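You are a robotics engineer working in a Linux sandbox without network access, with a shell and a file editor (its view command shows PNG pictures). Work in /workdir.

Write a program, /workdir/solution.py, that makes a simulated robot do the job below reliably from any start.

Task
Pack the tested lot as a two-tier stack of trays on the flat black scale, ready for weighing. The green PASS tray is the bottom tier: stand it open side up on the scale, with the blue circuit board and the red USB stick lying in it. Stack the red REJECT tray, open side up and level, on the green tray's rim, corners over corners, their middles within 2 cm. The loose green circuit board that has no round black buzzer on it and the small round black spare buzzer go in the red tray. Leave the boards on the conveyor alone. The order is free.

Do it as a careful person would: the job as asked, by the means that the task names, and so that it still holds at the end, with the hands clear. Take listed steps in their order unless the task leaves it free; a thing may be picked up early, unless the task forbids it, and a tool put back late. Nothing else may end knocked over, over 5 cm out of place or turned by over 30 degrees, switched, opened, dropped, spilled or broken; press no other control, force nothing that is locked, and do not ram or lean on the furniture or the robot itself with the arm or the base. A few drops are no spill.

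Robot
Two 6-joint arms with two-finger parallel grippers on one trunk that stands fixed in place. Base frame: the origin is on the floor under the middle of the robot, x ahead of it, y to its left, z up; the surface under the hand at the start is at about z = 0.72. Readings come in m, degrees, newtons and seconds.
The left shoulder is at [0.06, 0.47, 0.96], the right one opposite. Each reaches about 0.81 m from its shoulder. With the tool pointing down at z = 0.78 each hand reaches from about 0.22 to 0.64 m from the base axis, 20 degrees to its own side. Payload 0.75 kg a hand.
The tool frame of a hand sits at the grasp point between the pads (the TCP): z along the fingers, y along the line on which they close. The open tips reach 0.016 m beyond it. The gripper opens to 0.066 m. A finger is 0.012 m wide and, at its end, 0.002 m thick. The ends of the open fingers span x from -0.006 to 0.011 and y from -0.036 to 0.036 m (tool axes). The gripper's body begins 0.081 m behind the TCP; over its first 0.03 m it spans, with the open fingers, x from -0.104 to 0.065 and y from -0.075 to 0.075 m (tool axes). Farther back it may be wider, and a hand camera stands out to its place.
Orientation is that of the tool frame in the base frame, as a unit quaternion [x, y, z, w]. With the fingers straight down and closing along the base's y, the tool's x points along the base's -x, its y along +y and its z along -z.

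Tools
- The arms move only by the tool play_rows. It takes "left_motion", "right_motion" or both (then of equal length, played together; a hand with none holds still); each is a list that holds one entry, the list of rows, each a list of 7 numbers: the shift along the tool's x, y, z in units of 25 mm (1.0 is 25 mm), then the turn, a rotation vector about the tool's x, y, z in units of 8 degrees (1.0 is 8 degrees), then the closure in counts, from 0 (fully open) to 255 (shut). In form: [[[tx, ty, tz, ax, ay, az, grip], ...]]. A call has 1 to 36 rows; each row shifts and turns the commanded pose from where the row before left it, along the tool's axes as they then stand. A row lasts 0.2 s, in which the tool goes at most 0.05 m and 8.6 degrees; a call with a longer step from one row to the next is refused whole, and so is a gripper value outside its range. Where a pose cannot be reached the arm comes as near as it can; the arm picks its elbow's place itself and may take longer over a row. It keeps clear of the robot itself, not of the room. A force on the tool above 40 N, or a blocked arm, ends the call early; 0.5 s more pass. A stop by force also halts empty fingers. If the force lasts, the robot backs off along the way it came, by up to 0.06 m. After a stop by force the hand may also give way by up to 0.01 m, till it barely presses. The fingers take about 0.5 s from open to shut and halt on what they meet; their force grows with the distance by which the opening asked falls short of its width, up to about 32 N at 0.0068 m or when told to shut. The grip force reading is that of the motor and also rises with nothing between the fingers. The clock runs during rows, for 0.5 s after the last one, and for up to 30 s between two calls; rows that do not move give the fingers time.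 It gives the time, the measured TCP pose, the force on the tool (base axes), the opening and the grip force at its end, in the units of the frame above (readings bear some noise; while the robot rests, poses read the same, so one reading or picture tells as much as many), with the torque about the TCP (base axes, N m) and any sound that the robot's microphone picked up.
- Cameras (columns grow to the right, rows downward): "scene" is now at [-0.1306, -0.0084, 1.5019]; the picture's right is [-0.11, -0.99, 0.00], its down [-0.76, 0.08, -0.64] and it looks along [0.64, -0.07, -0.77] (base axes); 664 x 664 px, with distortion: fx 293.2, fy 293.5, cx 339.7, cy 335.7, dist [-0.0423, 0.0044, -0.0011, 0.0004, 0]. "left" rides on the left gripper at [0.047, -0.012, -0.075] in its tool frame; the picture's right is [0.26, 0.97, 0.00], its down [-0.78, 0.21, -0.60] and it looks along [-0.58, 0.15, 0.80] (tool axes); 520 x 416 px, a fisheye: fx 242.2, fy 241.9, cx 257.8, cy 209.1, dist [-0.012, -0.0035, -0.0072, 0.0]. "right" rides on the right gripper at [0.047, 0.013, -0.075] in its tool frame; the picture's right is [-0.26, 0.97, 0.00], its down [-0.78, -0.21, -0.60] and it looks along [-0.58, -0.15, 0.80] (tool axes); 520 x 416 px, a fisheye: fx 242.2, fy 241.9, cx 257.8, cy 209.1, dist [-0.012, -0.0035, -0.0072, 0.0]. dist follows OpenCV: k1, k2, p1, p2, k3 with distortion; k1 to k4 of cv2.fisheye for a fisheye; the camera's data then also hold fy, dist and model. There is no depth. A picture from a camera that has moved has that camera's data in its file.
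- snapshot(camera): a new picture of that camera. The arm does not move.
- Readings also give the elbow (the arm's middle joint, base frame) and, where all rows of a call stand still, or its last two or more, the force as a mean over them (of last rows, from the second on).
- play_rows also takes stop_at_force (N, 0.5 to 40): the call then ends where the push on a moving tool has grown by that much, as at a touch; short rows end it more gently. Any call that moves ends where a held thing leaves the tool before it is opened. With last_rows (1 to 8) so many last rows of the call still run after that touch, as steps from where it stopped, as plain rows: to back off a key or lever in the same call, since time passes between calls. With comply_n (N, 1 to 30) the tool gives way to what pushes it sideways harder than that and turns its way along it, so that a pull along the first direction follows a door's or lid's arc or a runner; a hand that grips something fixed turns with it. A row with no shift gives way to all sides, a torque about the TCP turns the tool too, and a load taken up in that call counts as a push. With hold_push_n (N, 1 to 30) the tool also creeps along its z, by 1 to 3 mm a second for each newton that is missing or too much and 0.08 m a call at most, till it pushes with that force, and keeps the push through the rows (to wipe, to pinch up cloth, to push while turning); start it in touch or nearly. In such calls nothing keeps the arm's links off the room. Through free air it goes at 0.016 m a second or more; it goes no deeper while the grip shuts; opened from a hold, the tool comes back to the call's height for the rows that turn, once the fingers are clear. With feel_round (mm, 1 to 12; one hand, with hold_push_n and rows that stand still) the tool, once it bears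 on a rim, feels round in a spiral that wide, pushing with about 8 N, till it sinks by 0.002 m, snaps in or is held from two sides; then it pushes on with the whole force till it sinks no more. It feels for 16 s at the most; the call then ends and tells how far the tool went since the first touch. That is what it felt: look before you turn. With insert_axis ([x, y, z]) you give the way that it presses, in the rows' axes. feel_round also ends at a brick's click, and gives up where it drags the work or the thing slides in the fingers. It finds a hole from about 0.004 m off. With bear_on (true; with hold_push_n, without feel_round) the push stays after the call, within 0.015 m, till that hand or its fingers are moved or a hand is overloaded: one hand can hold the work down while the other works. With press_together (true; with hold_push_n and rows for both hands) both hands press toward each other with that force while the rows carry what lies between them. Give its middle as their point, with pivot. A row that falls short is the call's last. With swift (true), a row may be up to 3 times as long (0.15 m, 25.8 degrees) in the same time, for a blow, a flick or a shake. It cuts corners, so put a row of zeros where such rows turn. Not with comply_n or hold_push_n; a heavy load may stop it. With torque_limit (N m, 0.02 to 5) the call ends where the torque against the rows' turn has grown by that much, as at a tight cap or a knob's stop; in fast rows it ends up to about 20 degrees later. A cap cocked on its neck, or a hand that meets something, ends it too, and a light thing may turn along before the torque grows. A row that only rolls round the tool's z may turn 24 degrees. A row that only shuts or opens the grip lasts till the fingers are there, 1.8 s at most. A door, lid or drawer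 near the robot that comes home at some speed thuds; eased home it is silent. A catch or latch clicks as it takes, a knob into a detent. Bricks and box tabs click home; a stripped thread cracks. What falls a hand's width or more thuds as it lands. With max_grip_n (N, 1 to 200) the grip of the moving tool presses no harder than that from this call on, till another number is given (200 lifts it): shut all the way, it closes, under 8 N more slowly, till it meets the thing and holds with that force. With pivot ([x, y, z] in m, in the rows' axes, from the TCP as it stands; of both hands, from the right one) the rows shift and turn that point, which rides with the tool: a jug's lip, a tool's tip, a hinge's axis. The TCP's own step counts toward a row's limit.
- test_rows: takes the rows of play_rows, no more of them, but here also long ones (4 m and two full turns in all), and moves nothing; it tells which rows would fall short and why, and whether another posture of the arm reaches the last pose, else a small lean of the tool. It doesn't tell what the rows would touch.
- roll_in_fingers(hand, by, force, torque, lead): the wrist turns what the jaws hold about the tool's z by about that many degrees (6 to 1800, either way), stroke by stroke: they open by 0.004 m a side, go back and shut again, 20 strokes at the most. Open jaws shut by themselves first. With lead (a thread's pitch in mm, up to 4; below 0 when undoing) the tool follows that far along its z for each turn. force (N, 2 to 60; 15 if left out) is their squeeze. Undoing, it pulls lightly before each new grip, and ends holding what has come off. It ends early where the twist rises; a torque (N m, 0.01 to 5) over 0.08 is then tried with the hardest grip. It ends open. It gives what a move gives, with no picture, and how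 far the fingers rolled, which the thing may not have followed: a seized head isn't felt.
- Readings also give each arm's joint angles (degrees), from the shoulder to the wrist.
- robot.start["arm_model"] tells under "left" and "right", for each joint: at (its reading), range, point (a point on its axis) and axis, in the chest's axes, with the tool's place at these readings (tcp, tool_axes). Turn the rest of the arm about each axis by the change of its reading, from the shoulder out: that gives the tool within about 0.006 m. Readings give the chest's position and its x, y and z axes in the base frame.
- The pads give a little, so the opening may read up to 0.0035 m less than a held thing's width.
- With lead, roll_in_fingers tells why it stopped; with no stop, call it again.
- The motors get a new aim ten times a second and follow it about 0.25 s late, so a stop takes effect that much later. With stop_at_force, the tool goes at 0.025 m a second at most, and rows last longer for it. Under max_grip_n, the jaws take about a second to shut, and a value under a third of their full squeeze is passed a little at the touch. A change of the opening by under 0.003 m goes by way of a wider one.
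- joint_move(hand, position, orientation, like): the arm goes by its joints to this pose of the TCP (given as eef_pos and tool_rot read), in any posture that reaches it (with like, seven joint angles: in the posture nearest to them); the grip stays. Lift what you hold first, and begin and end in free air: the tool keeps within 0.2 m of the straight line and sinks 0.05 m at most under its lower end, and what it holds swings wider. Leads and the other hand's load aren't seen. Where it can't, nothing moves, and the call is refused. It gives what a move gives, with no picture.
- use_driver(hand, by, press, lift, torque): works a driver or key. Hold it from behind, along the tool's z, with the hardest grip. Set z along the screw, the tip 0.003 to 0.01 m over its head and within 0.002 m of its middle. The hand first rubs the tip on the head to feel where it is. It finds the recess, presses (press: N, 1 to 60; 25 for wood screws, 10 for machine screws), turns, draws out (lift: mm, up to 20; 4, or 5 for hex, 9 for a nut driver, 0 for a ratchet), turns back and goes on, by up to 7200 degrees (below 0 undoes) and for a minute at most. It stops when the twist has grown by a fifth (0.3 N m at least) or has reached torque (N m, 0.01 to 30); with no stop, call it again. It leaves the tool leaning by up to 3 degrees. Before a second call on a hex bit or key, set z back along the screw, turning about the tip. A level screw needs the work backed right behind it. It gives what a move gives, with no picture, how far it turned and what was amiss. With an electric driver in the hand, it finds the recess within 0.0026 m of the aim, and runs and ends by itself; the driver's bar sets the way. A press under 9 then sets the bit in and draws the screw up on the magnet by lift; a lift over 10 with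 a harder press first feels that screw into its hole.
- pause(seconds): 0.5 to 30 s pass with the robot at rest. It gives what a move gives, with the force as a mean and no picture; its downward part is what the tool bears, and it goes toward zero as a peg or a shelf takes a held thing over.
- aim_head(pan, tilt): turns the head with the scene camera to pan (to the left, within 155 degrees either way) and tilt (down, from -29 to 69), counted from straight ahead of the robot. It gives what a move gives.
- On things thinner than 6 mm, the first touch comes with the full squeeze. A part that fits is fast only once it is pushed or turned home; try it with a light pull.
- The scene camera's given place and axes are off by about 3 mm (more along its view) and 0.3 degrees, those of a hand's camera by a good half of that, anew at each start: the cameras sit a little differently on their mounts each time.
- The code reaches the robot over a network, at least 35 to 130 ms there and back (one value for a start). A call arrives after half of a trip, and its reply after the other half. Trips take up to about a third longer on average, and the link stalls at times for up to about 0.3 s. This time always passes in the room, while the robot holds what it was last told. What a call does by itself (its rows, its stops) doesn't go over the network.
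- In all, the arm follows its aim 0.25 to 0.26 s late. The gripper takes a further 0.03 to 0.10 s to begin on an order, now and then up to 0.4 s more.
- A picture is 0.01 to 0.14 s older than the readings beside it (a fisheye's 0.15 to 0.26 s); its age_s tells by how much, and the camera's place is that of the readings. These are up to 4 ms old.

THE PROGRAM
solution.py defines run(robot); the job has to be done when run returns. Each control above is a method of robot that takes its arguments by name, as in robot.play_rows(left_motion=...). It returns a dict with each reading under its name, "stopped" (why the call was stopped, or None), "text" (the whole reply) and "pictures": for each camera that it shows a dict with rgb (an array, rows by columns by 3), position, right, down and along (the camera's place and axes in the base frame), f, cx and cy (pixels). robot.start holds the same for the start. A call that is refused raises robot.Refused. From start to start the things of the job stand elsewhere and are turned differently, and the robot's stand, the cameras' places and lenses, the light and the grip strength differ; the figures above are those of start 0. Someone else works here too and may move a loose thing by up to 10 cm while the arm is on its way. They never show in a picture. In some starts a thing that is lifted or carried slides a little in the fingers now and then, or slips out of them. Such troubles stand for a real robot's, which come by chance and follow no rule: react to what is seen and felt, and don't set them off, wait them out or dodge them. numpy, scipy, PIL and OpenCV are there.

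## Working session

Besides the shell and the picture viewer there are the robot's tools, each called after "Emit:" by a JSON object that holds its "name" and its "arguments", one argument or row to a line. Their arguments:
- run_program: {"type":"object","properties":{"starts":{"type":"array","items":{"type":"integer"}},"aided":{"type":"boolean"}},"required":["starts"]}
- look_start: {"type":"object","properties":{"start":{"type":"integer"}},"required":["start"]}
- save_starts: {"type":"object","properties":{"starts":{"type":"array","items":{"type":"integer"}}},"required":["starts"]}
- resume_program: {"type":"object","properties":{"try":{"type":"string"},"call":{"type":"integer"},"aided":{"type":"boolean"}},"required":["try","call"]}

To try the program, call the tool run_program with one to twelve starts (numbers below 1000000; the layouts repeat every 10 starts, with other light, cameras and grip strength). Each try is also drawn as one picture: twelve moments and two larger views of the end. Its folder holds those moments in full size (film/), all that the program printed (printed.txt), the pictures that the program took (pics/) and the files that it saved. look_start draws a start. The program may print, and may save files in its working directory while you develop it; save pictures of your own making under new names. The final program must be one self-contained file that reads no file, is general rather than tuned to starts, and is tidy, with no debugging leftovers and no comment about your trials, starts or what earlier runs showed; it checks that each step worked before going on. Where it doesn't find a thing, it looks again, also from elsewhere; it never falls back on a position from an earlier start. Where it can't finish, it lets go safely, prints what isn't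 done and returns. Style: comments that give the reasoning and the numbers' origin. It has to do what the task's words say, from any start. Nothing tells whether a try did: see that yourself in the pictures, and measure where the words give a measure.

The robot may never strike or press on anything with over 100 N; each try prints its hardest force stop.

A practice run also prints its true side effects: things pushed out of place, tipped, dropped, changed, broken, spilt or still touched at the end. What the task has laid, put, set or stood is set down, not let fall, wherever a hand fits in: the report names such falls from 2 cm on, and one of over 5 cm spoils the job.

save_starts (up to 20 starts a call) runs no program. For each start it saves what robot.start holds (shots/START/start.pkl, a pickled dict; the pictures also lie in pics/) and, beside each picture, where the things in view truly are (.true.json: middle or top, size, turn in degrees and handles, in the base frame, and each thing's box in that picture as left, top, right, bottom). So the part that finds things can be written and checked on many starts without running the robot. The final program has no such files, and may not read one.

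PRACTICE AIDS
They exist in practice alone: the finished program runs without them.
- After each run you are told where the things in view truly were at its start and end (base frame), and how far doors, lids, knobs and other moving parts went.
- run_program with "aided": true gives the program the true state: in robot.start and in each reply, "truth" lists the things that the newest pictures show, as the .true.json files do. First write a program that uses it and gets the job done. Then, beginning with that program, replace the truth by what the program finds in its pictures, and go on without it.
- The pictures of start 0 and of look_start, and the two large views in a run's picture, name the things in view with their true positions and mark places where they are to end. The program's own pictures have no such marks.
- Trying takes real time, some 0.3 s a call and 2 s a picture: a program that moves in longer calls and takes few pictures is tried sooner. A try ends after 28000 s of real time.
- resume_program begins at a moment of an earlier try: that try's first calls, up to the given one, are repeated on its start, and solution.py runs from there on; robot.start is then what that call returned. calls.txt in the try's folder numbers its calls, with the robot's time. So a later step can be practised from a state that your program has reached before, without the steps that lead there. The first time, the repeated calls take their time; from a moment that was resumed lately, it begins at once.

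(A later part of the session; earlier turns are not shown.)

```bash
cd /workdir && ls && ls runs | tail -15 && for s in 160 164 169 179; do echo "=== $s"; grep "PLAN buzzer\|refit buzzer\|touch\|TROUBLE\|TRUE MOVE\|END" runs/041_start$s/log.txt | cut -c1-220 | head -60; done
```

```text
__pycache__
dev
mk.sh
pics
runs
shots
solution.py
src
src_old1
src_old2
src_old3
src_old4
src_old5
src_old6
src_old7
src_old8
src_old9
start0
tools_show.py
v
040_start32177
040_start32288
040_start32399
040_start32506
040_start32619
041_start160
041_start161
041_start162
041_start164
041_start166
041_start167
041_start169
041_start176
041_start179
041_start32399
=== 160
[31] touch right over -3.0 hand-goal [ 0.6  1.6 -3.   0.2 -0.3  0. ] deficits [-1.1 -0.5  0.9  0.   0.2 -0.9  1.4  3.6]
[52] touch right over 5.0 hand-goal [-0.5 -1.1  5.2 -0.   0.2  0. ] deficits [ 2.2 -0.6 -0.6  1.   1.2  3.6  6. ]
[67] touch right over -2.1 hand-goal [ 1.8  1.7 -1.9  0.6 -0.4  0.1] deficits [ 0.6 -0.1  0.3  0.8 -1.1  0.6  1.3  3.4  5.9]
[72] TRUE MOVE pass tray [ 1. -3.  0.] tilt 0
[91] touch left over 2.7 hand-goal [ 0.8 -0.6  2.6 -0.3 -0.2  0. ] deficits [4.6 1.4 1.2 1.6 0.1 2.1 3.7]
[103] touch left over 1.9 hand-goal [ 2.5 -2.5  2.6 -0.5 -0.8 -0.2] deficits [-3.  -0.7  1.9  1.2  3.4  5.4]
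[138] touch right over -0.1 hand-goal [ 0.3 -0.1  0.1 -0.3  0.1  0.2] deficits [-0.5 -1.7 -1.1 -1.6  0.4  2.4]
[147] PLAN buzzer right lean 14 [-2.9  0.  17.5] spot [41. 12.]
[154]   refit buzzer 1.00 24 [ 0.9 -0.9 -1.4  0.3 -0.4  0. ] err [ 4.4 -6.2 -5.9 11.   0.5]
[162] touch right over 5.8 hand-goal [ 0.1 -0.2  5.9 -0.2 -0.2  0.2] deficits [1.  0.6 1.2 0.3 1.9 4.3]
[163]   refit buzzer 1.00 24 [-0.9 -0.2 -4.6  0.2 -0.3 -0. ] err [ 3.9 -6.7 -4.6 11.1  0.4]
[170] touch right over 4.7 hand-goal [-0.  -3.2  4.2 -0.6 -0.3 -0.6] deficits [-0.1 -2.4 -2.5 -0.4  0.8]
[171]   refit buzzer 0.46 11 [-4.2  3.9 -1.1 -0.3 -0.1 -0. ] err None
[171] TROUBLE the fingers do not get round the buzzer
[174] PLAN buzzer right lean -14 [-4.2  2.4 17. ] spot [41. 12.]
[181]   refit buzzer 1.00 24 [-1.4 -0.8 -1.9  0.9 -0.3 -0. ] err [ 1.4 -3.4 -4.2 11.1  1. ]
[188] touch right over 4.2 hand-goal [ 5.1  3.7  5.3  0.4 -1.1  0.4] deficits [-7.3  4.4  2.5  5.   7.5]
[189]   refit buzzer 1.00 16 [-7.1 -6.  -3.5  0.5  0.5 -0. ] err [ 1.3 -3.8 -2.1 11.5  0.7]
[200] touch right over -1.1 hand-goal [ 0.9  1.9 -1.5  0.1 -0.1  0.1] deficits [ 1.5 -0.8 -1.6 -2.3 -1.9 -2.5 -0.1  2.4]
[201]   refit buzzer 1.00 24 [-3.  -2.6 -3.2  1.3 -0.2 -0. ] err [ 0.4 -4.5 -3.1 11.5  1.3]
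[204]   refit buzzer 1.00 5 [-0.   1.9 -1.1  0.2  0.1  0. ] err [-0.6 -7.9  1.6  8.3  0.3]
[213] touch right over 2.4 hand-goal [ 1.2  2.3  2.7  0.4 -0.3  0.3] deficits [-1.4 -0.1  0.2  0.5  1.9  4.3]
[239] touch left over -1.4 hand-goal [ 1.3 -0.9 -1.4 -0.2 -0.2 -0.1] deficits [ 0.  -1.   0.3  0.5  0.5  1.1  1.1  2.5  4.6]
[252] touch left over 1.7 hand-goal [ 3.  -3.4  1.9 -1.1 -0.7  0.7] deficits [ 0.7  1.7 -2.2  0.7  0.6  3.   4.7]
[259] END cpu 84 t 492.3 | buzzer [-34.8 -14.2   4.   81. ] tilt 0 | green tray [  3.   2.  18. -88.] tilt 0 | USB stick [ 41.5  14.6   4.  -90. ] tilt 0 | blue board [-16.   -0.4   4.   -1. ] tilt 0 | red tray [-0. -1. 
=== 164
[6] PLAN buzzer right lean -14 [-4.8  0.  17. ] spot [-41. -12.]
[15]   refit buzzer 1.00 24 [-1.9  2.  -2.4 -0.2  1.   0. ] err [-3.7 10.5 -5.4 87.   1. ]
[24] touch right over 3.5 hand-goal [ 1.   1.9  3.5  0.5 -0.5 -0.8] deficits [ 0.2  1.7  2.5  3.5 -0.4  2.   4.5]
[25]   refit buzzer 1.00 24 [-4.2  1.5 -2.4 -0.   0.9  0. ] err [-4.2 11.2 -4.1 86.2  0.9]
[35] touch right over -0.1 hand-goal [ 0.1 -0.2  0.2 -0.4  0.  -0.1] deficits [-1.9  0.3 -0.1  0.2  1.3  0.4  2.8  5.3]
[36]   refit buzzer 1.00 24 [-3.1  3.1 -2.3 -0.1  0.8  0. ] err [-3.7 11.1 -3.6 86.1  0.8]
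[48] touch right over -0.4 hand-goal [ 0.6  0.6 -0.5  0.1  0.  -0.3] deficits [-0.3  0.5  1.4  1.1  3.2  3.3  3.6  3.3  5.8  8.4]
[49]   refit buzzer 1.00 24 [-4.1  2.3 -2.2 -0.   0.9 -0. ] err [-4.  11.  -3.9 85.9  0.9]
[59] touch right over -0.2 hand-goal [-0.  -0.1 -0.1  0.   0.1 -0.2] deficits [-1.4  1.2  0.7  2.   0.1  1.2  2.2  4.7]
[60]   refit buzzer 1.00 24 [-3.1  3.4 -2.  -0.1  1.2  0. ] err [-4.1 11.1 -3.5 85.7  1.2]
[70] touch right over -0.2 hand-goal [ 0.3  0.6 -0.   0.1 -0.2  0.3] deficits [ 1.7 -0.4 -0.3  0.2 -0.3 -0.1  0.9  3.3]
[71]   refit buzzer 1.00 24 [-3.4  2.4 -2.3 -0.1  0.9 -0. ] err [-3.8 11.4 -3.5 86.   0.9]
[81] touch right over -0.6 hand-goal [-0.2  0.2 -0.6 -0.1  0.  -0.3] deficits [-1.2  0.5  2.7  1.   1.1  0.3  1.7  4.1]
[82]   refit buzzer 1.00 24 [-3.2  2.4 -1.9 -0.2  0.9 -0. ] err [-4.  11.  -3.3 85.7  0.9]
[92] touch right over -0.1 hand-goal [ 2.7  2.6 -0.4  0.5 -0.7 -0. ] deficits [-0.3 -1.3  0.6  1.1 -1.4 -0.1  0.8  3.7]
[92] TROUBLE the fingers do not get round the buzzer
[96] PLAN buzzer right lean 14 [-2.9  0.  17.5] spot [-41. -12.]
[102] PLAN buzzer right lean 14 [-2.5 -1.5 17.5] spot [-41. -12.]
[108]   refit buzzer 1.00 24 [-0.9  1.4  0.2 -0.2 -0.1 -0. ] err [ 2.8  9.6 -5.5 85.7  0.2]
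[116] touch right over 5.9 hand-goal [ 2.2  1.8  5.8  0.2 -0.7  0.3] deficits [-0.6 -0.   0.5  1.   2.7  5. ]
[117]   refit buzzer 1.00 24 [-4.2 -0.3 -3.4 -0.4 -0.4 -0. ] err [ 0.7 10.4 -3.4 86.1  0.6]
[127] touch right over 0.4 hand-goal [ 1.8  2.2  1.4  0.2 -0.3 -0.1] deficits [-2.5  1.6  2.6 -0.3  1.1  1.5  4.   6.4]
[128]   refit buzzer 1.00 24 [ 0.7 -1.1 -3.8 -0.2 -0.1 -0. ] err [ 0.8  9.9 -2.9 86.1  0.2]
[138] touch right over -0.6 hand-goal [-0.6 -1.  -0.8  0.1  0.1 -0.1] deficits [-0.3  1.7  1.4  1.2  1.2 -1.5  0.9  3.2]
[139]   refit buzzer 1.00 24 [ 4.3  3.  -3.2 -0.2 -0.2 -0. ] err [ 1.4  9.9 -3.6 86.   0.3]
[146] touch right over 4.3 hand-goal [ 1.5 -0.   4.1 -0.3  0.1 -0. ] deficits [ 2.1 -0.4 -2.8  0.1  0.3]
[147]   refit buzzer 1.00 24 [ 1.1  1.8 -6.3 -0.4 -0.3 -0. ] err [ 1.   9.9 -3.1 86.1  0.5]
[157] touch right over -2.7 hand-goal [ 1.   1.6 -2.6  0.3 -0.1 -0.4] deficits [-3.6  3.1  1.1  1.1  1.3  0.   2.   4.4]
[158]   refit buzzer 1.00 24 [ 3.8  1.3 -3.2 -0.3 -0.2 -0. ] err [ 1.  10.1 -3.3 85.7  0.3]
[161]   refit buzzer 1.00 6 [ 3.4 -4.3 -3.   0.1  0.   0. ] err [ 7.8  5.3  1.2 87.5  1. ]
[170] touch right over 2.2 hand-goal [ 2.1  0.7  2.2 -0.1 -0.6  0. ] deficits [-0.7  0.8  0.4  0.3  1.3  3.4]
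[200] touch left over 1.8 hand-goal [-0.8  0.7  2.   0.5  0.3  0. ] deficits [ 0.5 -4.3 -3.9 -2.3 -0.2]
[219] touch right over 5.2 hand-goal [ 0.2 -0.   5.3 -0.   0.  -0.1] deficits [-1.5  0.2 -0.6  0.3  2.7]
[230] touch right over 7.4 hand-goal [ 2.6  3.   7.4  0.7 -0.7 -0.3] deficits [-0.1  1.3  1.1  2.9  5.5]
[253] touch left over 3.8 hand-goal [ 3.4 -2.2  4.1 -0.4 -0.3 -0.1] deficits [-1.1  0.9  1.3  1.3  1.2  3.4  5.9]
[264] touch left over 1.8 hand-goal [-1.5  0.2  2.3  0.2  0.7  0. ] deficits [-1.1 -0.7 -2.2 -1.1  0.9]
[299] touch right over 2.3 hand-goal [ 1.8  1.4  2.4  0.2 -0.5 -0.1] deficits [-0.7  2.4  3.5  4.   3.3  5.2  7. ]
[316] touch right over 1.5 hand-goal [ 1.1  1.8  2.1  0.3 -0.3  0.1] deficits [-0.6  1.7  0.8  2.5  2.9  4.3  6.1]
[333] touch right over 0.9 hand-goal [ 1.6  2.1  0.8  0.5 -0.5 -0.1] deficits [-0.2  1.4  0.5  1.7  1.7  3.5  5.1]
[357] touch left over 2.0 hand-goal [ 3.5 -1.2  2.3 -0.5 -0.4 -0.4] deficits [-0.1 -1.  -2.3 -0.6 -1.2  0.9  3.1]
[370] touch left over 0.2 hand-goal [ 5.1 -4.   2.9 -0.7 -1.1 -0.3] deficits [-3.4  1.3  2.   1.9  2.2  4.1  6.6]
[377] END cpu 92 t 636.0 | buzzer [ 37.  15.   4. -89.] tilt 0 | green tray [ 12.   1.  18. -90.] tilt 0 | USB stick [42.  7.  4. 89.] tilt 0 | blue board [-24.  -3.   4.   0.] tilt 0 | red tray [ 0.  0. 35.  0.] tilt 0 
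=== 169
[30] touch left over -0.5 hand-goal [ 3.  -2.6  0.4 -0.4 -0.6 -0.2] deficits [-1.5  1.8  0.6  2.5  2.   2.1  4.4  6.5]
[50] touch right over 4.0 hand-goal [-1.4 -0.6  4.6 -0.1  0.4 -0. ] deficits [-1.   0.1  0.7 -0.2  1.2  3.5]
[64] touch right over -1.9 hand-goal [ 0.8  2.  -1.4  0.6 -0.3  0. ] deficits [-0.9 -0.4 -0.5 -0.4  0.   0.3  2.1  4.5]
[69] TRUE MOVE pass tray [1. 4. 0.] tilt 0
[85] touch left over 6.7 hand-goal [ 1.6 -0.1  6.7 -0.  -0.4  0.1] deficits [ 0.1  1.3 -0.4  0.5  2.7]
[99] touch left over -1.1 hand-goal [ 0.4 -1.2 -1.1 -0.3 -0.3  0. ] deficits [ 0.3 -2.   1.7  0.3  1.4  0.3  2.5  4.4]
[132] touch right over 1.3 hand-goal [-0.   0.8  1.6  0.3  0.1  0.2] deficits [ 0.3 -0.6  0.1 -0.1  1.6  3.3]
[140] PLAN buzzer right lean 7 [-0.  -1.  16.9] spot [-41. -12.]
[147]   refit buzzer 1.00 24 [-1.4  0.6  0.  -0.1 -1.   0. ] err [20.   1.9 -3.7  0.   1. ]
[154] touch right over 7.1 hand-goal [ 1.6 -0.1  7.5  0.1  0.1 -0.1] deficits [-1.5  0.5  0.1  2.   4.6]
[155]   refit buzzer 1.00 24 [-2.3 -3.5 -4.5  0.3 -0.6  0. ] err [18.8  0.7 -0.5 -0.1  0.7]
[165] touch right over -0.6 hand-goal [ 2.6  2.1 -0.2  0.4 -0.4  0. ] deficits [-2.1  0.9  1.5  1.   1.4  1.3  2.6  5. ]
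[166]   refit buzzer 1.00 24 [-1.7 -2.1 -4.6 -0.  -1.3 -0. ] err [19.3  0.6 -0.2 -0.   1.3]
[177] touch right over -1.1 hand-goal [ 1.7  1.2 -0.6  0.1 -0.1 -0.1] deficits [-0.   0.6  1.3  1.7  0.9  0.   0.9  2.5  4.9]
[178]   refit buzzer 1.00 24 [-0.9 -0.7 -4.5  0.1 -0.8 -0. ] err [19.3  0.8  0.1 -0.   0.8]
[189] touch right over -1.5 hand-goal [ 0.8  0.8 -1.1  0.1 -0.2  0.1] deficits [ 0.1  0.2 -0.3  0.3 -1.6 -0.2 -0.2  2.2  4.5]
[190]   refit buzzer 1.00 24 [-0.2 -0.6 -4.4  0.  -1.1 -0. ] err [19.   0.8 -0.4  0.3  1.1]
[201] touch right over -0.8 hand-goal [ 2.3  2.   0.   0.4 -0.4 -0.1] deficits [-1.2  1.1 -0.2  0.5  1.2  0.9  1.6  3.8  6.4]
[202]   refit buzzer 1.00 24 [-1.2 -1.8 -5.2  0.1 -0.9 -0. ] err [19.2  0.8 -0.6  0.3  0.9]
[213] touch right over -1.3 hand-goal [ 1.6  0.6 -1.   0.1 -0.2 -0.2] deficits [0.9 0.3 0.4 0.6 0.1 0.5 0.7 2.2 4.7]
[214]   refit buzzer 1.00 24 [-0.7  0.2 -4.6 -0.  -1.3 -0. ] err [19.2  0.8 -0.5  0.1  1.3]
[224] touch right over -1.1 hand-goal [ 0.7  0.3  0.2 -0.4 -0.1  0. ] deficits [ 0.5  0.1  0.4 -1.  -1.  -1.8  0.   2.4]
[224] TROUBLE the fingers do not get round the buzzer
[227] PLAN buzzer right lean 7 [-0.  -1.  16.9] spot [-41. -12.]
[234]   refit buzzer 1.00 24 [-0.6  0.7  0.2 -0.1 -1.   0. ] err [20.   2.1 -3.   0.1  1. ]
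[241] touch right over 6.2 hand-goal [-0.6  0.6  7.3  0.2  0.6 -0.1] deficits [-1.8 -0.3 -0.6  1.7  4. ]
[242]   refit buzzer 1.00 24 [-0.4 -4.4 -4.8 -0.1 -1.2 -0. ] err [18.5  0.9 -0.   0.1  1.2]
[253] touch right over -1.9 hand-goal [ 0.1  0.4 -1.6 -0.2 -0.1 -0.3] deficits [-0.2  0.2  1.4  0.5 -0.1  0.7 -0.1  2.   4.3]
[254]   refit buzzer 1.00 24 [ 0.9  0.6 -4.6  0.1 -0.7 -0. ] err [18.7  1.3 -0.8 -0.1  0.7]
[257]   refit buzzer 0.43 3 [-2.3 -4.1  0.6 -0.  -0.   0. ] err None
[265] touch right over 5.0 hand-goal [ 1.2  0.6  5.5  0.5 -0.2  0. ] deficits [-0.1  0.1 -1.3  0.9  3.1]
[270] TRUE MOVE pass tray [3. 0. 0.] tilt 0
[286] touch left over 5.8 hand-goal [ 0.7 -0.5  6.6  0.2  0.3  0.6] deficits [-2.5 -0.2  0.1  1.9  4.3]
[300] touch left over -1.5 hand-goal [ 0.2 -1.3 -1.4 -0.3  0.   0. ] deficits [ 0.9 -1.5 -1.2 -1.4 -0.2  0.1  1.9  4. ]
[307] END cpu 84 t 559.7 | buzzer [38.2 11.3  4.  88. ] tilt 0 | green tray [ 18.  -2.  18. -89.] tilt 0 | USB stick [44.  -0.8  4.  89. ] tilt 0 | blue board [-19.   -2.7   4.   -1. ] tilt 0 | red tray [-1. -2. 35.  0.]
=== 179
[30] touch left over 0.1 hand-goal [ 2.  -2.8  0.1 -0.9 -0.4 -0.1] deficits [ 1.4 -1.4 -0.6  0.4  1.7  0.6  3.3  5.6]
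[49] touch right over 5.5 hand-goal [-2.1 -1.6  5.9 -0.2  0.2  0.2] deficits [ 1.4 -1.2 -2.1 -0.8  1.5]
[61] touch right over 0.9 hand-goal [ 1.6  3.9  1.1  1.  -0.5  0.1] deficits [-1.6 -2.6 -1.  -0.5  0.3  3. ]
[81] touch left over 5.8 hand-goal [ 0.1 -0.4  5.8 -0.1 -0.1 -0.2] deficits [-0.7 -4.6 -2.5  0. ]
[94] touch left over 0.5 hand-goal [ 0.9 -0.7  0.4 -0.1 -0.1 -0.1] deficits [ 0.5 -0.5  0.5  0.1  0.4  1.8  3.5]
[129] touch right over -0.9 hand-goal [-1.5 -0.2 -0.3 -0.2  0.4  0. ] deficits [-0.  -0.7  0.9 -1.   0.5  1.2  3.1]
[136] PLAN buzzer right lean 14 [-0.  -2.9 17.5] spot [-41. -12.]
[141] PLAN buzzer right lean 14 [-0.  -2.9 17.5] spot [-41. -12.]
[147]   refit buzzer 1.00 24 [-1.  -1.   2.9 -0.3 -0.7  0. ] err [19.6  2.   0.2  0.   0.7]
[156] touch right over 5.2 hand-goal [ 1.5  0.8  5.7  0.2 -0.3 -0. ] deficits [-1.1 -0.1  0.9  1.8  2.4  4.8  7.3]
[157]   refit buzzer 1.00 24 [-2.8 -4.2 -4.  -0.  -1.  -0. ] err [18.9  0.8  2.3  0.1  1. ]
[167] touch right over -0.7 hand-goal [ 0.5 -0.1 -0.4  0.2 -0.3 -0.1] deficits [-0.8  0.4 -0.4  0.4 -0.6 -1.3  1.1  3.6]
[168]   refit buzzer 1.00 24 [-0.3  0.8 -4.3 -0.1 -1.  -0. ] err [19.3  1.   1.9  0.1  1. ]
[178] touch right over -0.7 hand-goal [ 1.2  0.8 -0.4  0.3 -0.4  0.1] deficits [ 1.8  0.1 -0.5 -1.5 -0.6 -0.3  0.4  2.8]
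[179]   refit buzzer 1.00 24 [-1.3  0.1 -4.3 -0.  -0.9 -0. ] err [19.5  1.   2.   0.2  0.9]
[189] touch right over -0.5 hand-goal [ 1.3  1.2 -0.4  0.5 -0.3 -0.3] deficits [-2.8  0.6  0.4  1.6  1.1  1.3  3.4  5.8]
[190]   refit buzzer 1.00 24 [-1.7 -0.3 -4.2 -0.1 -1.  -0. ] err [19.4  1.   2.  -0.1  1. ]
[201] touch right over -0.7 hand-goal [ 2.3  1.6 -0.2  0.6 -0.3 -0.1] deficits [-2.   2.   3.9  3.1  3.5  2.1  2.7  4.9  7.3]
[202]   refit buzzer 1.00 24 [-2.8 -1.  -4.3 -0.  -1.1 -0. ] err [19.5  1.   1.9 -0.   1.1]
[212] touch right over -0.4 hand-goal [ 0.5  0.5 -0.2  0.3 -0.5 -0.2] deficits [ 2.2  1.2  1.3  0.4  0.7 -0.1  1.8  3.1]
[213]   refit buzzer 1.00 24 [-1.   0.3 -3.9  0.  -1.1 -0. ] err [19.4  0.9  2.3 -0.2  1.1]
[224] touch right over -0.4 hand-goal [-0.2 -0.2  0.1 -0.1  0.4  0. ] deficits [ 0.6  0.3 -1.7 -1.5  0.1  1.1  0.5  2.9  5.6]
[224] TROUBLE the fingers do not get round the buzzer
[227] PLAN buzzer right lean 14 [-0.  -2.9 17.5] spot [-41. -12.]
[232] PLAN buzzer right lean 14 [-0.  -2.9 17.5] spot [-41. -12.]
[238]   refit buzzer 1.00 24 [-1.1 -0.8  1.8 -0.3 -0.8  0. ] err [19.2  2.2 -0.5 -0.2  0.8]
[245] touch right over 5.6 hand-goal [-0.  -0.6  6.  -0.2  0.1 -0.1] deficits [ 3.  -3.8 -2.2 -0.8  1.6]
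[246]   refit buzzer 1.00 24 [-1.6 -2.5 -4.1 -0.2 -0.8 -0. ] err [18.1  1.5  1.7 -0.2  0.8]
[257] touch right over -0.8 hand-goal [ 1.5  1.1 -0.2  0.5 -0.3 -0.6] deficits [0.9 0.  1.6 1.5 1.8 0.5 0.4 2.8 5.2]
[258]   refit buzzer 1.00 24 [-1.4 -0.6 -4.4 -0.1 -0.9 -0. ] err [18.5  1.4  1.5 -0.7  0.9]
[268] touch right over -0.6 hand-goal [-0.9 -0.1 -0.6 -0.3  0.5 -0.2] deficits [ 1.4 -1.3 -3.  -3.7 -2.8 -2.1  0.4]
[269]   refit buzzer 1.00 24 [ 1.   1.6 -4.4 -0.2 -0.9 -0. ] err [18.7  1.6  1.2 -0.8  0.9]
[272]   refit buzzer 0.33 2 [-0.3 -4.9  1.1 -0.  -0.   0. ] err None
[280] touch right over 7.5 hand-goal [ 1.2  2.4  7.9  0.8 -0.5  0.3] deficits [0.6 0.1 0.5 2.9 5.5]
[285] TRUE MOVE pass tray [1. 3. 0.] tilt 0
[285] TRUE MOVE reject tray [5. 3. 0.] tilt 0
[302] touch left over 5.3 hand-goal [ 1.5 -0.8  5.5 -0.2 -0.2 -0. ] deficits [-0.3 -0.2  0.5 -0.4  1.8  4.1]
[316] touch left over -1.4 hand-goal [ 0.4 -3.  -1.2 -0.9 -0.4  0.1] deficits [-1.1 -1.1  0.9  0.5  3.8  1.5  4.1  5.2]
[323] END cpu 99 t 587.6 | buzzer [38.2 11.3  4.  88. ] tilt 0 | green tray [ 14.  -3.  18. -90.] tilt 0 | USB stick [ 44.   1.   4. -89.] tilt 0 | blue board [-19.  -1.   4.  -0.] tilt 0 | red tray [-1.  1. 35.  1.] til
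```

```bash
cd /workdir && cat src/p7_job.py
```

```text
# ---------------------------------------------------------------- the job

# Out of the scene camera's view of the bench and of the other arm's way, inside the guard at the right.
PARKED = {"left": pose((0.30, 0.44, 0.99), down(np.pi)), "right": pose((0.30, -0.37, 0.99), down(np.pi))}
TRAVEL_Z = 0.87  # the finger tips clear the stack, which ends at 0.808 m, by 45 mm
TRIES = 6        # for one thing; the whole job may meet four times as many troubles


class Job:
    def __init__(self, robot):
        self.robot, self.bench = robot, Bench()
        self.arms = [Arm(robot, "left"), Arm(robot, "right")]
        self.gain = white_balance(robot.start["pictures"]["scene"])
        self.plan = None  # of the step in hand
        self.load = None  # the same, while the fingers hold its thing
        self.failed = []  # for each trouble so far, the plan of its step or None

    def other(self, arm):
        return self.arms[arm is self.arms[0]]

    def travel(self, arm, goal):
        """Take the empty hand to goal: up, across over everything on the bench, and down."""
        if arm.hand[2, 3] < TRAVEL_Z - 10 * MM:
            arm.move(arm.within_reach(raised(arm.hand, TRAVEL_Z - arm.hand[2, 3])))
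        arm.grip = 0
        if goal[2, 3] < TRAVEL_Z:
            arm.swing(arm.within_reach(raised(goal, TRAVEL_Z - goal[2, 3])))
            arm.move(goal)
        else:
            arm.swing(goal)

    def park(self, arm):
        if np.abs(minus(arm.hand, PARKED[arm.side])[:3]).max() > 30 * MM:
            self.travel(arm, PARKED[arm.side])

    def survey(self):
        for arm in self.arms:
            self.park(arm)
        self.bench.survey(View(self.robot.snapshot(camera="scene")["pictures"]["scene"], self.gain))

    def seek(self, thing):
        """Look for a thing with the hands' cameras: where it last was, then all over the bench.
        The places lie closer together than the 0.26 m that one look searches."""
        bench = self.bench
        aims = [] if thing.pose is None else [thing.pose[:3, 3]]
        for aim in aims + [np.array([x, y, TABLE]) for y in (-0.12, 0.12, -0.33, 0.34) for x in (0.36, 0.5)]:
            arm = self.arms[bool(aim[1] < 0)]
            self.park(self.other(arm))
            eyes = [aim + (-back, 0, 0.25) for back in (0.02, 0.08, 0.14)]
            with contextlib.suppress(Trouble):  # then it looks from where it is
                self.travel(arm, vantage(bench, arm, eyes, aim, aim + box((-0.1, -0.12, 0), (0.1, 0.12, 0))))
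            fit = bench.sight(arm.view(), thing, aim)
            if fit is not None and fit.share > 0.7:  # it may be anywhere, so the match has to be good
                break
        else:
            thing.put(None)
            thing.astray = False
            raise Trouble("the %s is nowhere to be seen" % thing.name)
        T = fit.pose if thing.aslant else levelled(fit.pose, bench.floor(thing, arm.hand[:3, 3], fit.pose[:3, 3]))
        thing.put(thing.turned_like(T, thing.pose))
        home = bench.homes.get(thing)
        if thing in bench.parts and home.pose is not None and home.covers(T[:3, 3]):
            with contextlib.suppress(Trouble):  # if it does not lie in there well, it is picked up again
                self.check(arm, home, arm.hand, thing)
        self.park(arm)

    def give_up_on(self, thing, why):
        if thing in self.bench.parts:
            self.bench.misses.append((thing, thing.pose))
        raise Trouble(why)

    def look(self, arm, thing, view=None):
        if not self.bench.see(arm, thing, view or arm.view()):
            self.give_up_on(thing, "the %s is not where it was seen" % thing.name)

    def choose(self, thing):
        self.plan = make_plan(self.bench, self.arms, thing, self.failed)
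        if self.plan is None:
            self.give_up_on(thing, "no arm can take the %s to the %s" % (thing.name, self.bench.homes[thing].name))
        return self.plan

    def check(self, arm, tray, like, *more):
        """Look into a tray, with the hand turned much as in the pose like, so that the correction
        it gives holds there. From 0.2 m right above, all four walls show between the fingers."""
        middle = apply(tray.pose, (0, 0, 20 * MM))
        near = arm.chain.shoulder - middle
        near *= (1, 1, 0) / np.linalg.norm(near[:2])
        eyes = [middle + near * shift + (0, 0, 0.2) for shift in (0, 0.03, 0.06)]
        rim = apply(raised(tray.pose, tray.size[2]), tray.rim[0])
        self.travel(arm, vantage(self.bench, arm, eyes, middle, rim, like=like))
        self.contents(arm, tray, *more)

    def contents(self, arm, tray, *more):
        """See that the tray stands where it should, with all that it should hold so far, and more."""
        view = arm.view()
        self.look(arm, tray, view)
        if tray.astray:
            return
        for thing in self.bench.parts:
            if (thing in more or thing.holder is tray) and not self.bench.lies_in(arm, thing, view):
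                raise Trouble("the %s does not lie in the %s" % (thing.name, tray.name))

    def approach(self, thing):
        """Close in on a thing till two looks in a row show it at one place, the last from just
        over it: someone may move it while the hand is on its way. Gives the plan that fits there."""
        bench, used = self.bench, None
        plan = self.choose(thing)
        for _ in range(TRIES):
            arm, planned = plan.arm, thing.pose
            if used not in (None, arm):
                self.park(used)
            if isinstance(thing, Tray):
                self.check(arm, thing, thing.pose @ plan.grip)
            else:
                if used is not arm:
                    self.check(arm, plan.home, plan.target @ plan.grip)
                self.travel(arm, raised(thing.pose @ plan.grip, LOOK_HEIGHT))
                self.look(arm, thing)
            used = arm
            room, goal = bench.room(thing), thing.pose @ plan.grip
            # A plan seeks 15 mm of room, so it holds for a thing that lies that far from where it was thought.
            if (apart(thing.pose, planned) > 15 * MM or plan.opening not in thing.openings
                    or awkwardness(arm, goal, plan.opening, room, LOOK_HEIGHT)[1] is None
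                    or not way(bench, plan, thing.pose, plan.target, None)):
                plan = self.choose(thing)
                continue
            if isinstance(thing, Tray):
                self.travel(arm, raised(goal, 70 * MM))
            # The last look is from as low as the wide open fingers can go: the lower, the less an
            # error in the hand's tilt matters.
            stops = [raised(goal, z * MM) for z in (35, 50, 70)]
            arm.move(next((T for T in stops if room.clearance(arm.balls(T, arm.q, FULL_GAP)) > 6 * MM), stops[-1]))
            T = bench.refit(arm.view(), thing, thing.pose)
            if T is not None and apart(T, thing.pose) < 14 * MM:
                thing.put(T if tilt_of(thing.pose) > 1 * DEG else levelled(T))
                return plan
        raise Trouble("the %s does not lie still" % thing.name)

    def straddle(self, plan):
        """With the open finger tips down, see that the buzzer stands between the pads' middles, and
        aim anew till it does. They are 12 mm wide (given), and their edges would squeeze it out."""
        arm, thing = plan.arm, plan.thing
        for _ in range(TRIES):
            view, middle = arm.view(), levelled(plan.held)
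            T = self.bench.refit(view, thing, middle)
            if T is None:
                break
            # It is too small for a picture to tell its distance well, but the touch has told that.
            off, sight = (T - middle)[:3, 3], (T - view.place)[:3, 3]
            off -= sight * off[2] / sight[2]
            thing.put(pose(off) @ middle)
            if (np.abs(off @ arm.hand[:3, :2]) < (2.5 * MM, 5 * MM)).all():
                return
            arm.move(raised(thing.pose @ plan.grip, 30 * MM))
            arm.touch_down(thing.pose @ plan.grip, 14 * MM)
        raise Trouble("the fingers do not get round the buzzer")

    def pick(self, thing):
        """Grip a thing. The parts are so flat that the finger tips first feel for what they lie on."""
        plan = self.approach(thing)
        arm, goal = plan.arm, thing.pose @ plan.grip
        arm.set_gap(plan.opening)
        if isinstance(thing, Tray):
            arm.move(raised(goal, 26 * MM))  # the tips are just over the rim
            arm.move(goal, 8 * MM, free=False)
        else:
            arm.touch_down(goal, 14 * MM, beyond=not thing.aslant)  # what leans would give way unfelt
        if arm.hand[2, 3] - goal[2, 3] > 16 * MM:  # more than the hand's height can be wrong
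            raise Trouble("the fingers came down on top of the %s" % thing.name)
        if isinstance(thing, Buzzer):
            self.straddle(plan)
        self.load = plan
        arm.set_gap(0)
        if not thing.thickness[0] < arm.gap < thing.thickness[1]:
            self.load = None
            raise Trouble("the fingers missed the %s" % thing.name)
        plan.grip = inv(thing.pose) @ arm.hand
        return plan

    def carry(self, plan, end):
        """Take what is held to over the pose end."""
        path = way(self.bench, plan, plan.held, end, plan.arm.q)
        if path is None:
            raise Trouble("there is no way to carry the %s" % plan.thing.name)
        plan.arm.trace(path)
        if plan.arm.gap < plan.thing.thickness[0]:
            raise Trouble("the %s slipped out" % plan.thing.name)

    def release(self, arm):
        """Open by 4 mm a side, which keeps the fingers off the walls, and rise over a tray's 35 mm."""
        self.load = None
        arm.set_gap(arm.gap + 8 * MM)
        arm.move(raised(arm.hand, 45 * MM), 10 * MM)

    def lay(self, thing):
        """Put a thing on the scale or in its tray. A part is checked there at once; the green tray
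        is checked by the next survey, which sees it together with the scale."""
        bench, plan = self.bench, self.pick(thing)
        arm, home = plan.arm, plan.home
        self.carry(plan, plan.target)

        # One picture shows how the thing now sits in the fingers, and the tray under it.
        view = arm.view()
        held = bench.refit(view, thing, plan.held)
        if held is not None:
            plan.grip = inv(held) @ arm.hand
        if home is not bench.scale:
            view.blockers.append((plan.held, Solid(thing.corners, 8 * MM)))
            T = bench.refit(view, home, home.pose)
            if T is None:  # the tray has been moved; all of it shows from higher up
                arm.move(raised(arm.hand, 60 * MM))
                self.look(arm, home)
                self.carry(plan, plan.target)
            else:
                home.put(levelled(T, home.pose[2, 3]), home.holder)

        # Line up over the rim, and go down in stages: each one trims the arm's lag for the next.
        goal = plan.target @ plan.grip
        arm.move(raised(goal, arm.hand[2, 3] - goal[2, 3] - 5 * MM))
        arm.move(raised(goal, 24 * MM), 12 * MM)
        if arm.touch_down(goal, 12 * MM) > 16 * MM:
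            raise Trouble("something is in the way of the %s" % thing.name)
        thing.put(plan.target)
        thing.astray = False
        self.release(arm)

        if home is not bench.scale:
            twist = arm.twist
            self.check(arm, home, plan.target @ plan.grip, thing)
            # The check takes the tray for level, so a top tier that has tipped shows as a jump in
            # the hand's correction. With one side down in the green tray it would lean by 11 degrees.
            if home is bench.red and tilt_of(pose(R=arm.twist @ twist.T)) > 4 * DEG:
                home.lose()
                raise Trouble("the red tray has tipped")

    def post(self, plan, watcher):
        """A pose from which the free hand's camera looks down on both rims, clear of the other hand.
        An outline is fitted best from inside its walls, so the first choice is 8 mm inside the near one."""
        arm, green, final = plan.arm, plan.home, plan.target @ plan.grip
        middle, side = green.pose[:3, 3], np.sign(watcher.chain.shoulder[1])
        rims = np.vstack([apply(raised(green.pose, z), green.rim[0]) for z in (35 * MM, 100 * MM)])
        beside = np.vstack([arm.balls(raised(final, z), arm.q, 20 * MM)[:-4] for z in (0, 30 * MM, 60 * MM)])
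        eyes = [middle + (0, side * y, z) for y in (0.072, 0.12) for z in (0.28, 0.24)]
        return vantage(self.bench, watcher, eyes, middle + (0, 0, 50 * MM), rims, beside=beside)

    def watch(self, plan, watcher):
        """The watching camera's view, without the hand that holds the red tray."""
        arm, view = plan.arm, watcher.view()
        body = Solid(box((-0.104, -0.075, -0.25), (0.065, 0.075, -0.081)), 8 * MM)  # the gripper's (given)
        view.blockers += [(arm.hand, solid) for solid in finger_solids(arm.gap, 10 * MM) + [body]]
        return view

    def offset(self, plan, watcher, guess):
        """How far the watching camera sees the red tray from its place; this corrects the grip too.
        That camera has not moved since it saw the green tray, so its own error cancels. The height
        matters here, so three walls or more have to fit."""
        T = self.bench.refit(self.watch(plan, watcher), plan.thing, guess, least=0.85)
        if T is None:
            raise Trouble("the red tray is not to be seen over the green one")
        plan.grip = inv(T) @ plan.arm.hand
        return minus(T, plan.target)

    def lift_off(self, plan, watcher):
        """Lift the red tray off again, and see whether it has dragged the green one along. Held 30 mm
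        off towards a corner it shows two walls of that, which are enough as their height is known."""
        arm, green = plan.arm, plan.home
        arm.move(raised(arm.hand, 20 * MM), 8 * MM)
        arm.move(pose((-30 * MM, 30 * MM * np.sign(arm.chain.shoulder[1]), 0)) @ arm.hand, 12 * MM)
        view = self.watch(plan, watcher)
        view.blockers.append((plan.held, Solid(plan.thing.corners, 6 * MM)))
        T = self.bench.refit(view, green, green.pose, SCENE_SIGMA)
        if T is None:
            raise Trouble("the green tray is not to be seen under the red one")
        green.put(levelled(T, green.pose[2, 3]), green.holder)
        arm.move(raised(plan.target, 20 * MM) @ plan.grip, 12 * MM)

    def stack(self):
        """Set the red tray on the green one's rim, guided by the free hand's camera."""
        bench = self.bench
        green, red, plan = bench.green, bench.red, self.pick(bench.red)
        arm, watcher = plan.arm, self.other(plan.arm)
        if apart(plan.held, green.pose) < 0.14:  # it hides the green tray, so it is taken aside first
            self.carry(plan, pose((0, 0.2 * np.sign(arm.chain.shoulder[1]), 0)) @ plan.target)
            red.put(levelled(plan.held, TABLE))
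        self.travel(watcher, self.post(plan, watcher))
        surveyed = green.pose
        self.contents(watcher, green)
        if apart(green.pose, surveyed) > TILTED_ERROR:
            green.put(green.pose)
            raise Trouble("the green tray has been moved on the scale")
        self.carry(plan, plan.target)

        self.offset(plan, watcher, plan.held)
        # The tray stands if two opposite walls of 3 mm bear it. So it is set down, and lifted and
        # aimed anew, till one pair is met within 1.8 mm and the other is about met too.
        aim = np.zeros(6)
        for tries_left in reversed(range(7)):
            for height in (17 * MM, 11 * MM):
                arm.move(raised(plus(plan.target, aim), height) @ plan.grip, 12 * MM)
                self.offset(plan, watcher, plan.held)
            arm.touch_down(plus(plan.target, aim) @ plan.grip, 8 * MM, 2 * MM)
            off = self.offset(plan, watcher, plan.held)
            walls = np.abs(off[:3] @ green.pose[:3, :2]) + abs(off[5]) * green.size[1::-1] / 4
            if not tries_left or (off[2] < 2.5 * MM and walls.min() < 1.8 * MM and walls.max() < 3.5 * MM):
                break
            aim[:2] -= 0.5 * np.clip(off[:2], -3 * MM, 3 * MM)  # half, as a part of the miss is chance
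            self.lift_off(plan, watcher)

        # It counts as stacked only once it is seen to stand by itself, well within the task's 20 mm.
        red.lose(plan.target)
        self.release(arm)
        self.park(arm)
        off = self.offset(plan, watcher, plan.target)
        red.put(plus(plan.target, off))
        if np.abs(off[:3]).max() > 8 * MM or abs(off[5]) > 5 * DEG or tilt_of(red.pose) > 2.5 * DEG:
            raise Trouble("the red tray does not stand squarely on the green one")
        red.put(levelled(red.pose, plan.target[2, 3]), green)
        red.astray = False

    def recover(self):
        """Set down what is still held, where it came from or else where it is, and free the hands."""
        plan = self.load
        if plan is not None:
            arm, thing = plan.arm, plan.thing
            if arm.gap > thing.thickness[0]:
                self.park(self.other(arm))
                with contextlib.suppress(Trouble):
                    if apart(plan.held, thing.pose) > 10 * MM:
                        self.carry(plan, thing.pose)
                goal = levelled(plan.held, TABLE) @ plan.grip
                with contextlib.suppress(Trouble):
                    arm.touch_down(goal, max(arm.hand[2, 3] - goal[2, 3] - 10 * MM, 0), 4 * MM)
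            thing.lose(levelled(plan.held, self.bench.floor_under(thing, plan.held[:3, 3])))
            self.load = None
        for arm in self.arms:
            if arm.grip == 255:
                self.release(arm)

    def bring(self, thing):
        """One step of the job."""
        for needed in (self.bench.homes[thing], thing):
            if needed.pose is None or needed.astray:
                self.seek(needed)
        if thing not in self.bench.todo():
            return  # it was found lying in its tray
        if thing is self.bench.red:
            self.stack()
        else:
            self.lay(thing)

    def work(self):
        """Do step after step till a survey, with both hands parked, leaves nothing that can be done."""
        self.robot.aim_head(pan=0, tilt=55)  # the middle of the bench, from the head
        for arm in self.arms:
            arm.resync()
        tries = collections.Counter()
        while len(self.failed) < 4 * TRIES:
            self.plan = None
            try:
                self.recover()
                self.survey()
                ready = [t for t in self.bench.todo() if tries[t] < TRIES and self.bench.ready(t)]
                if not ready:
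                    return
                # After two tries at a thing the others go first; they may be what hides it.
                thing = min(ready, key=lambda t: tries[t] // 2)
                tries[thing] += 1
                self.bring(thing)
            except Trouble as trouble:
                print("Trying again, as %s." % trouble)
                self.failed.append(self.plan)
        with contextlib.suppress(Trouble):
            self.recover()
            self.survey()


def run(robot):
    job = Job(robot)
    job.work()
    for thing in job.bench.todo():
        where = "on" if isinstance(thing, Tray) else "in"
        print("Not done: putting the %s %s the %s." % (thing.name, where, job.bench.homes[thing].name))
```

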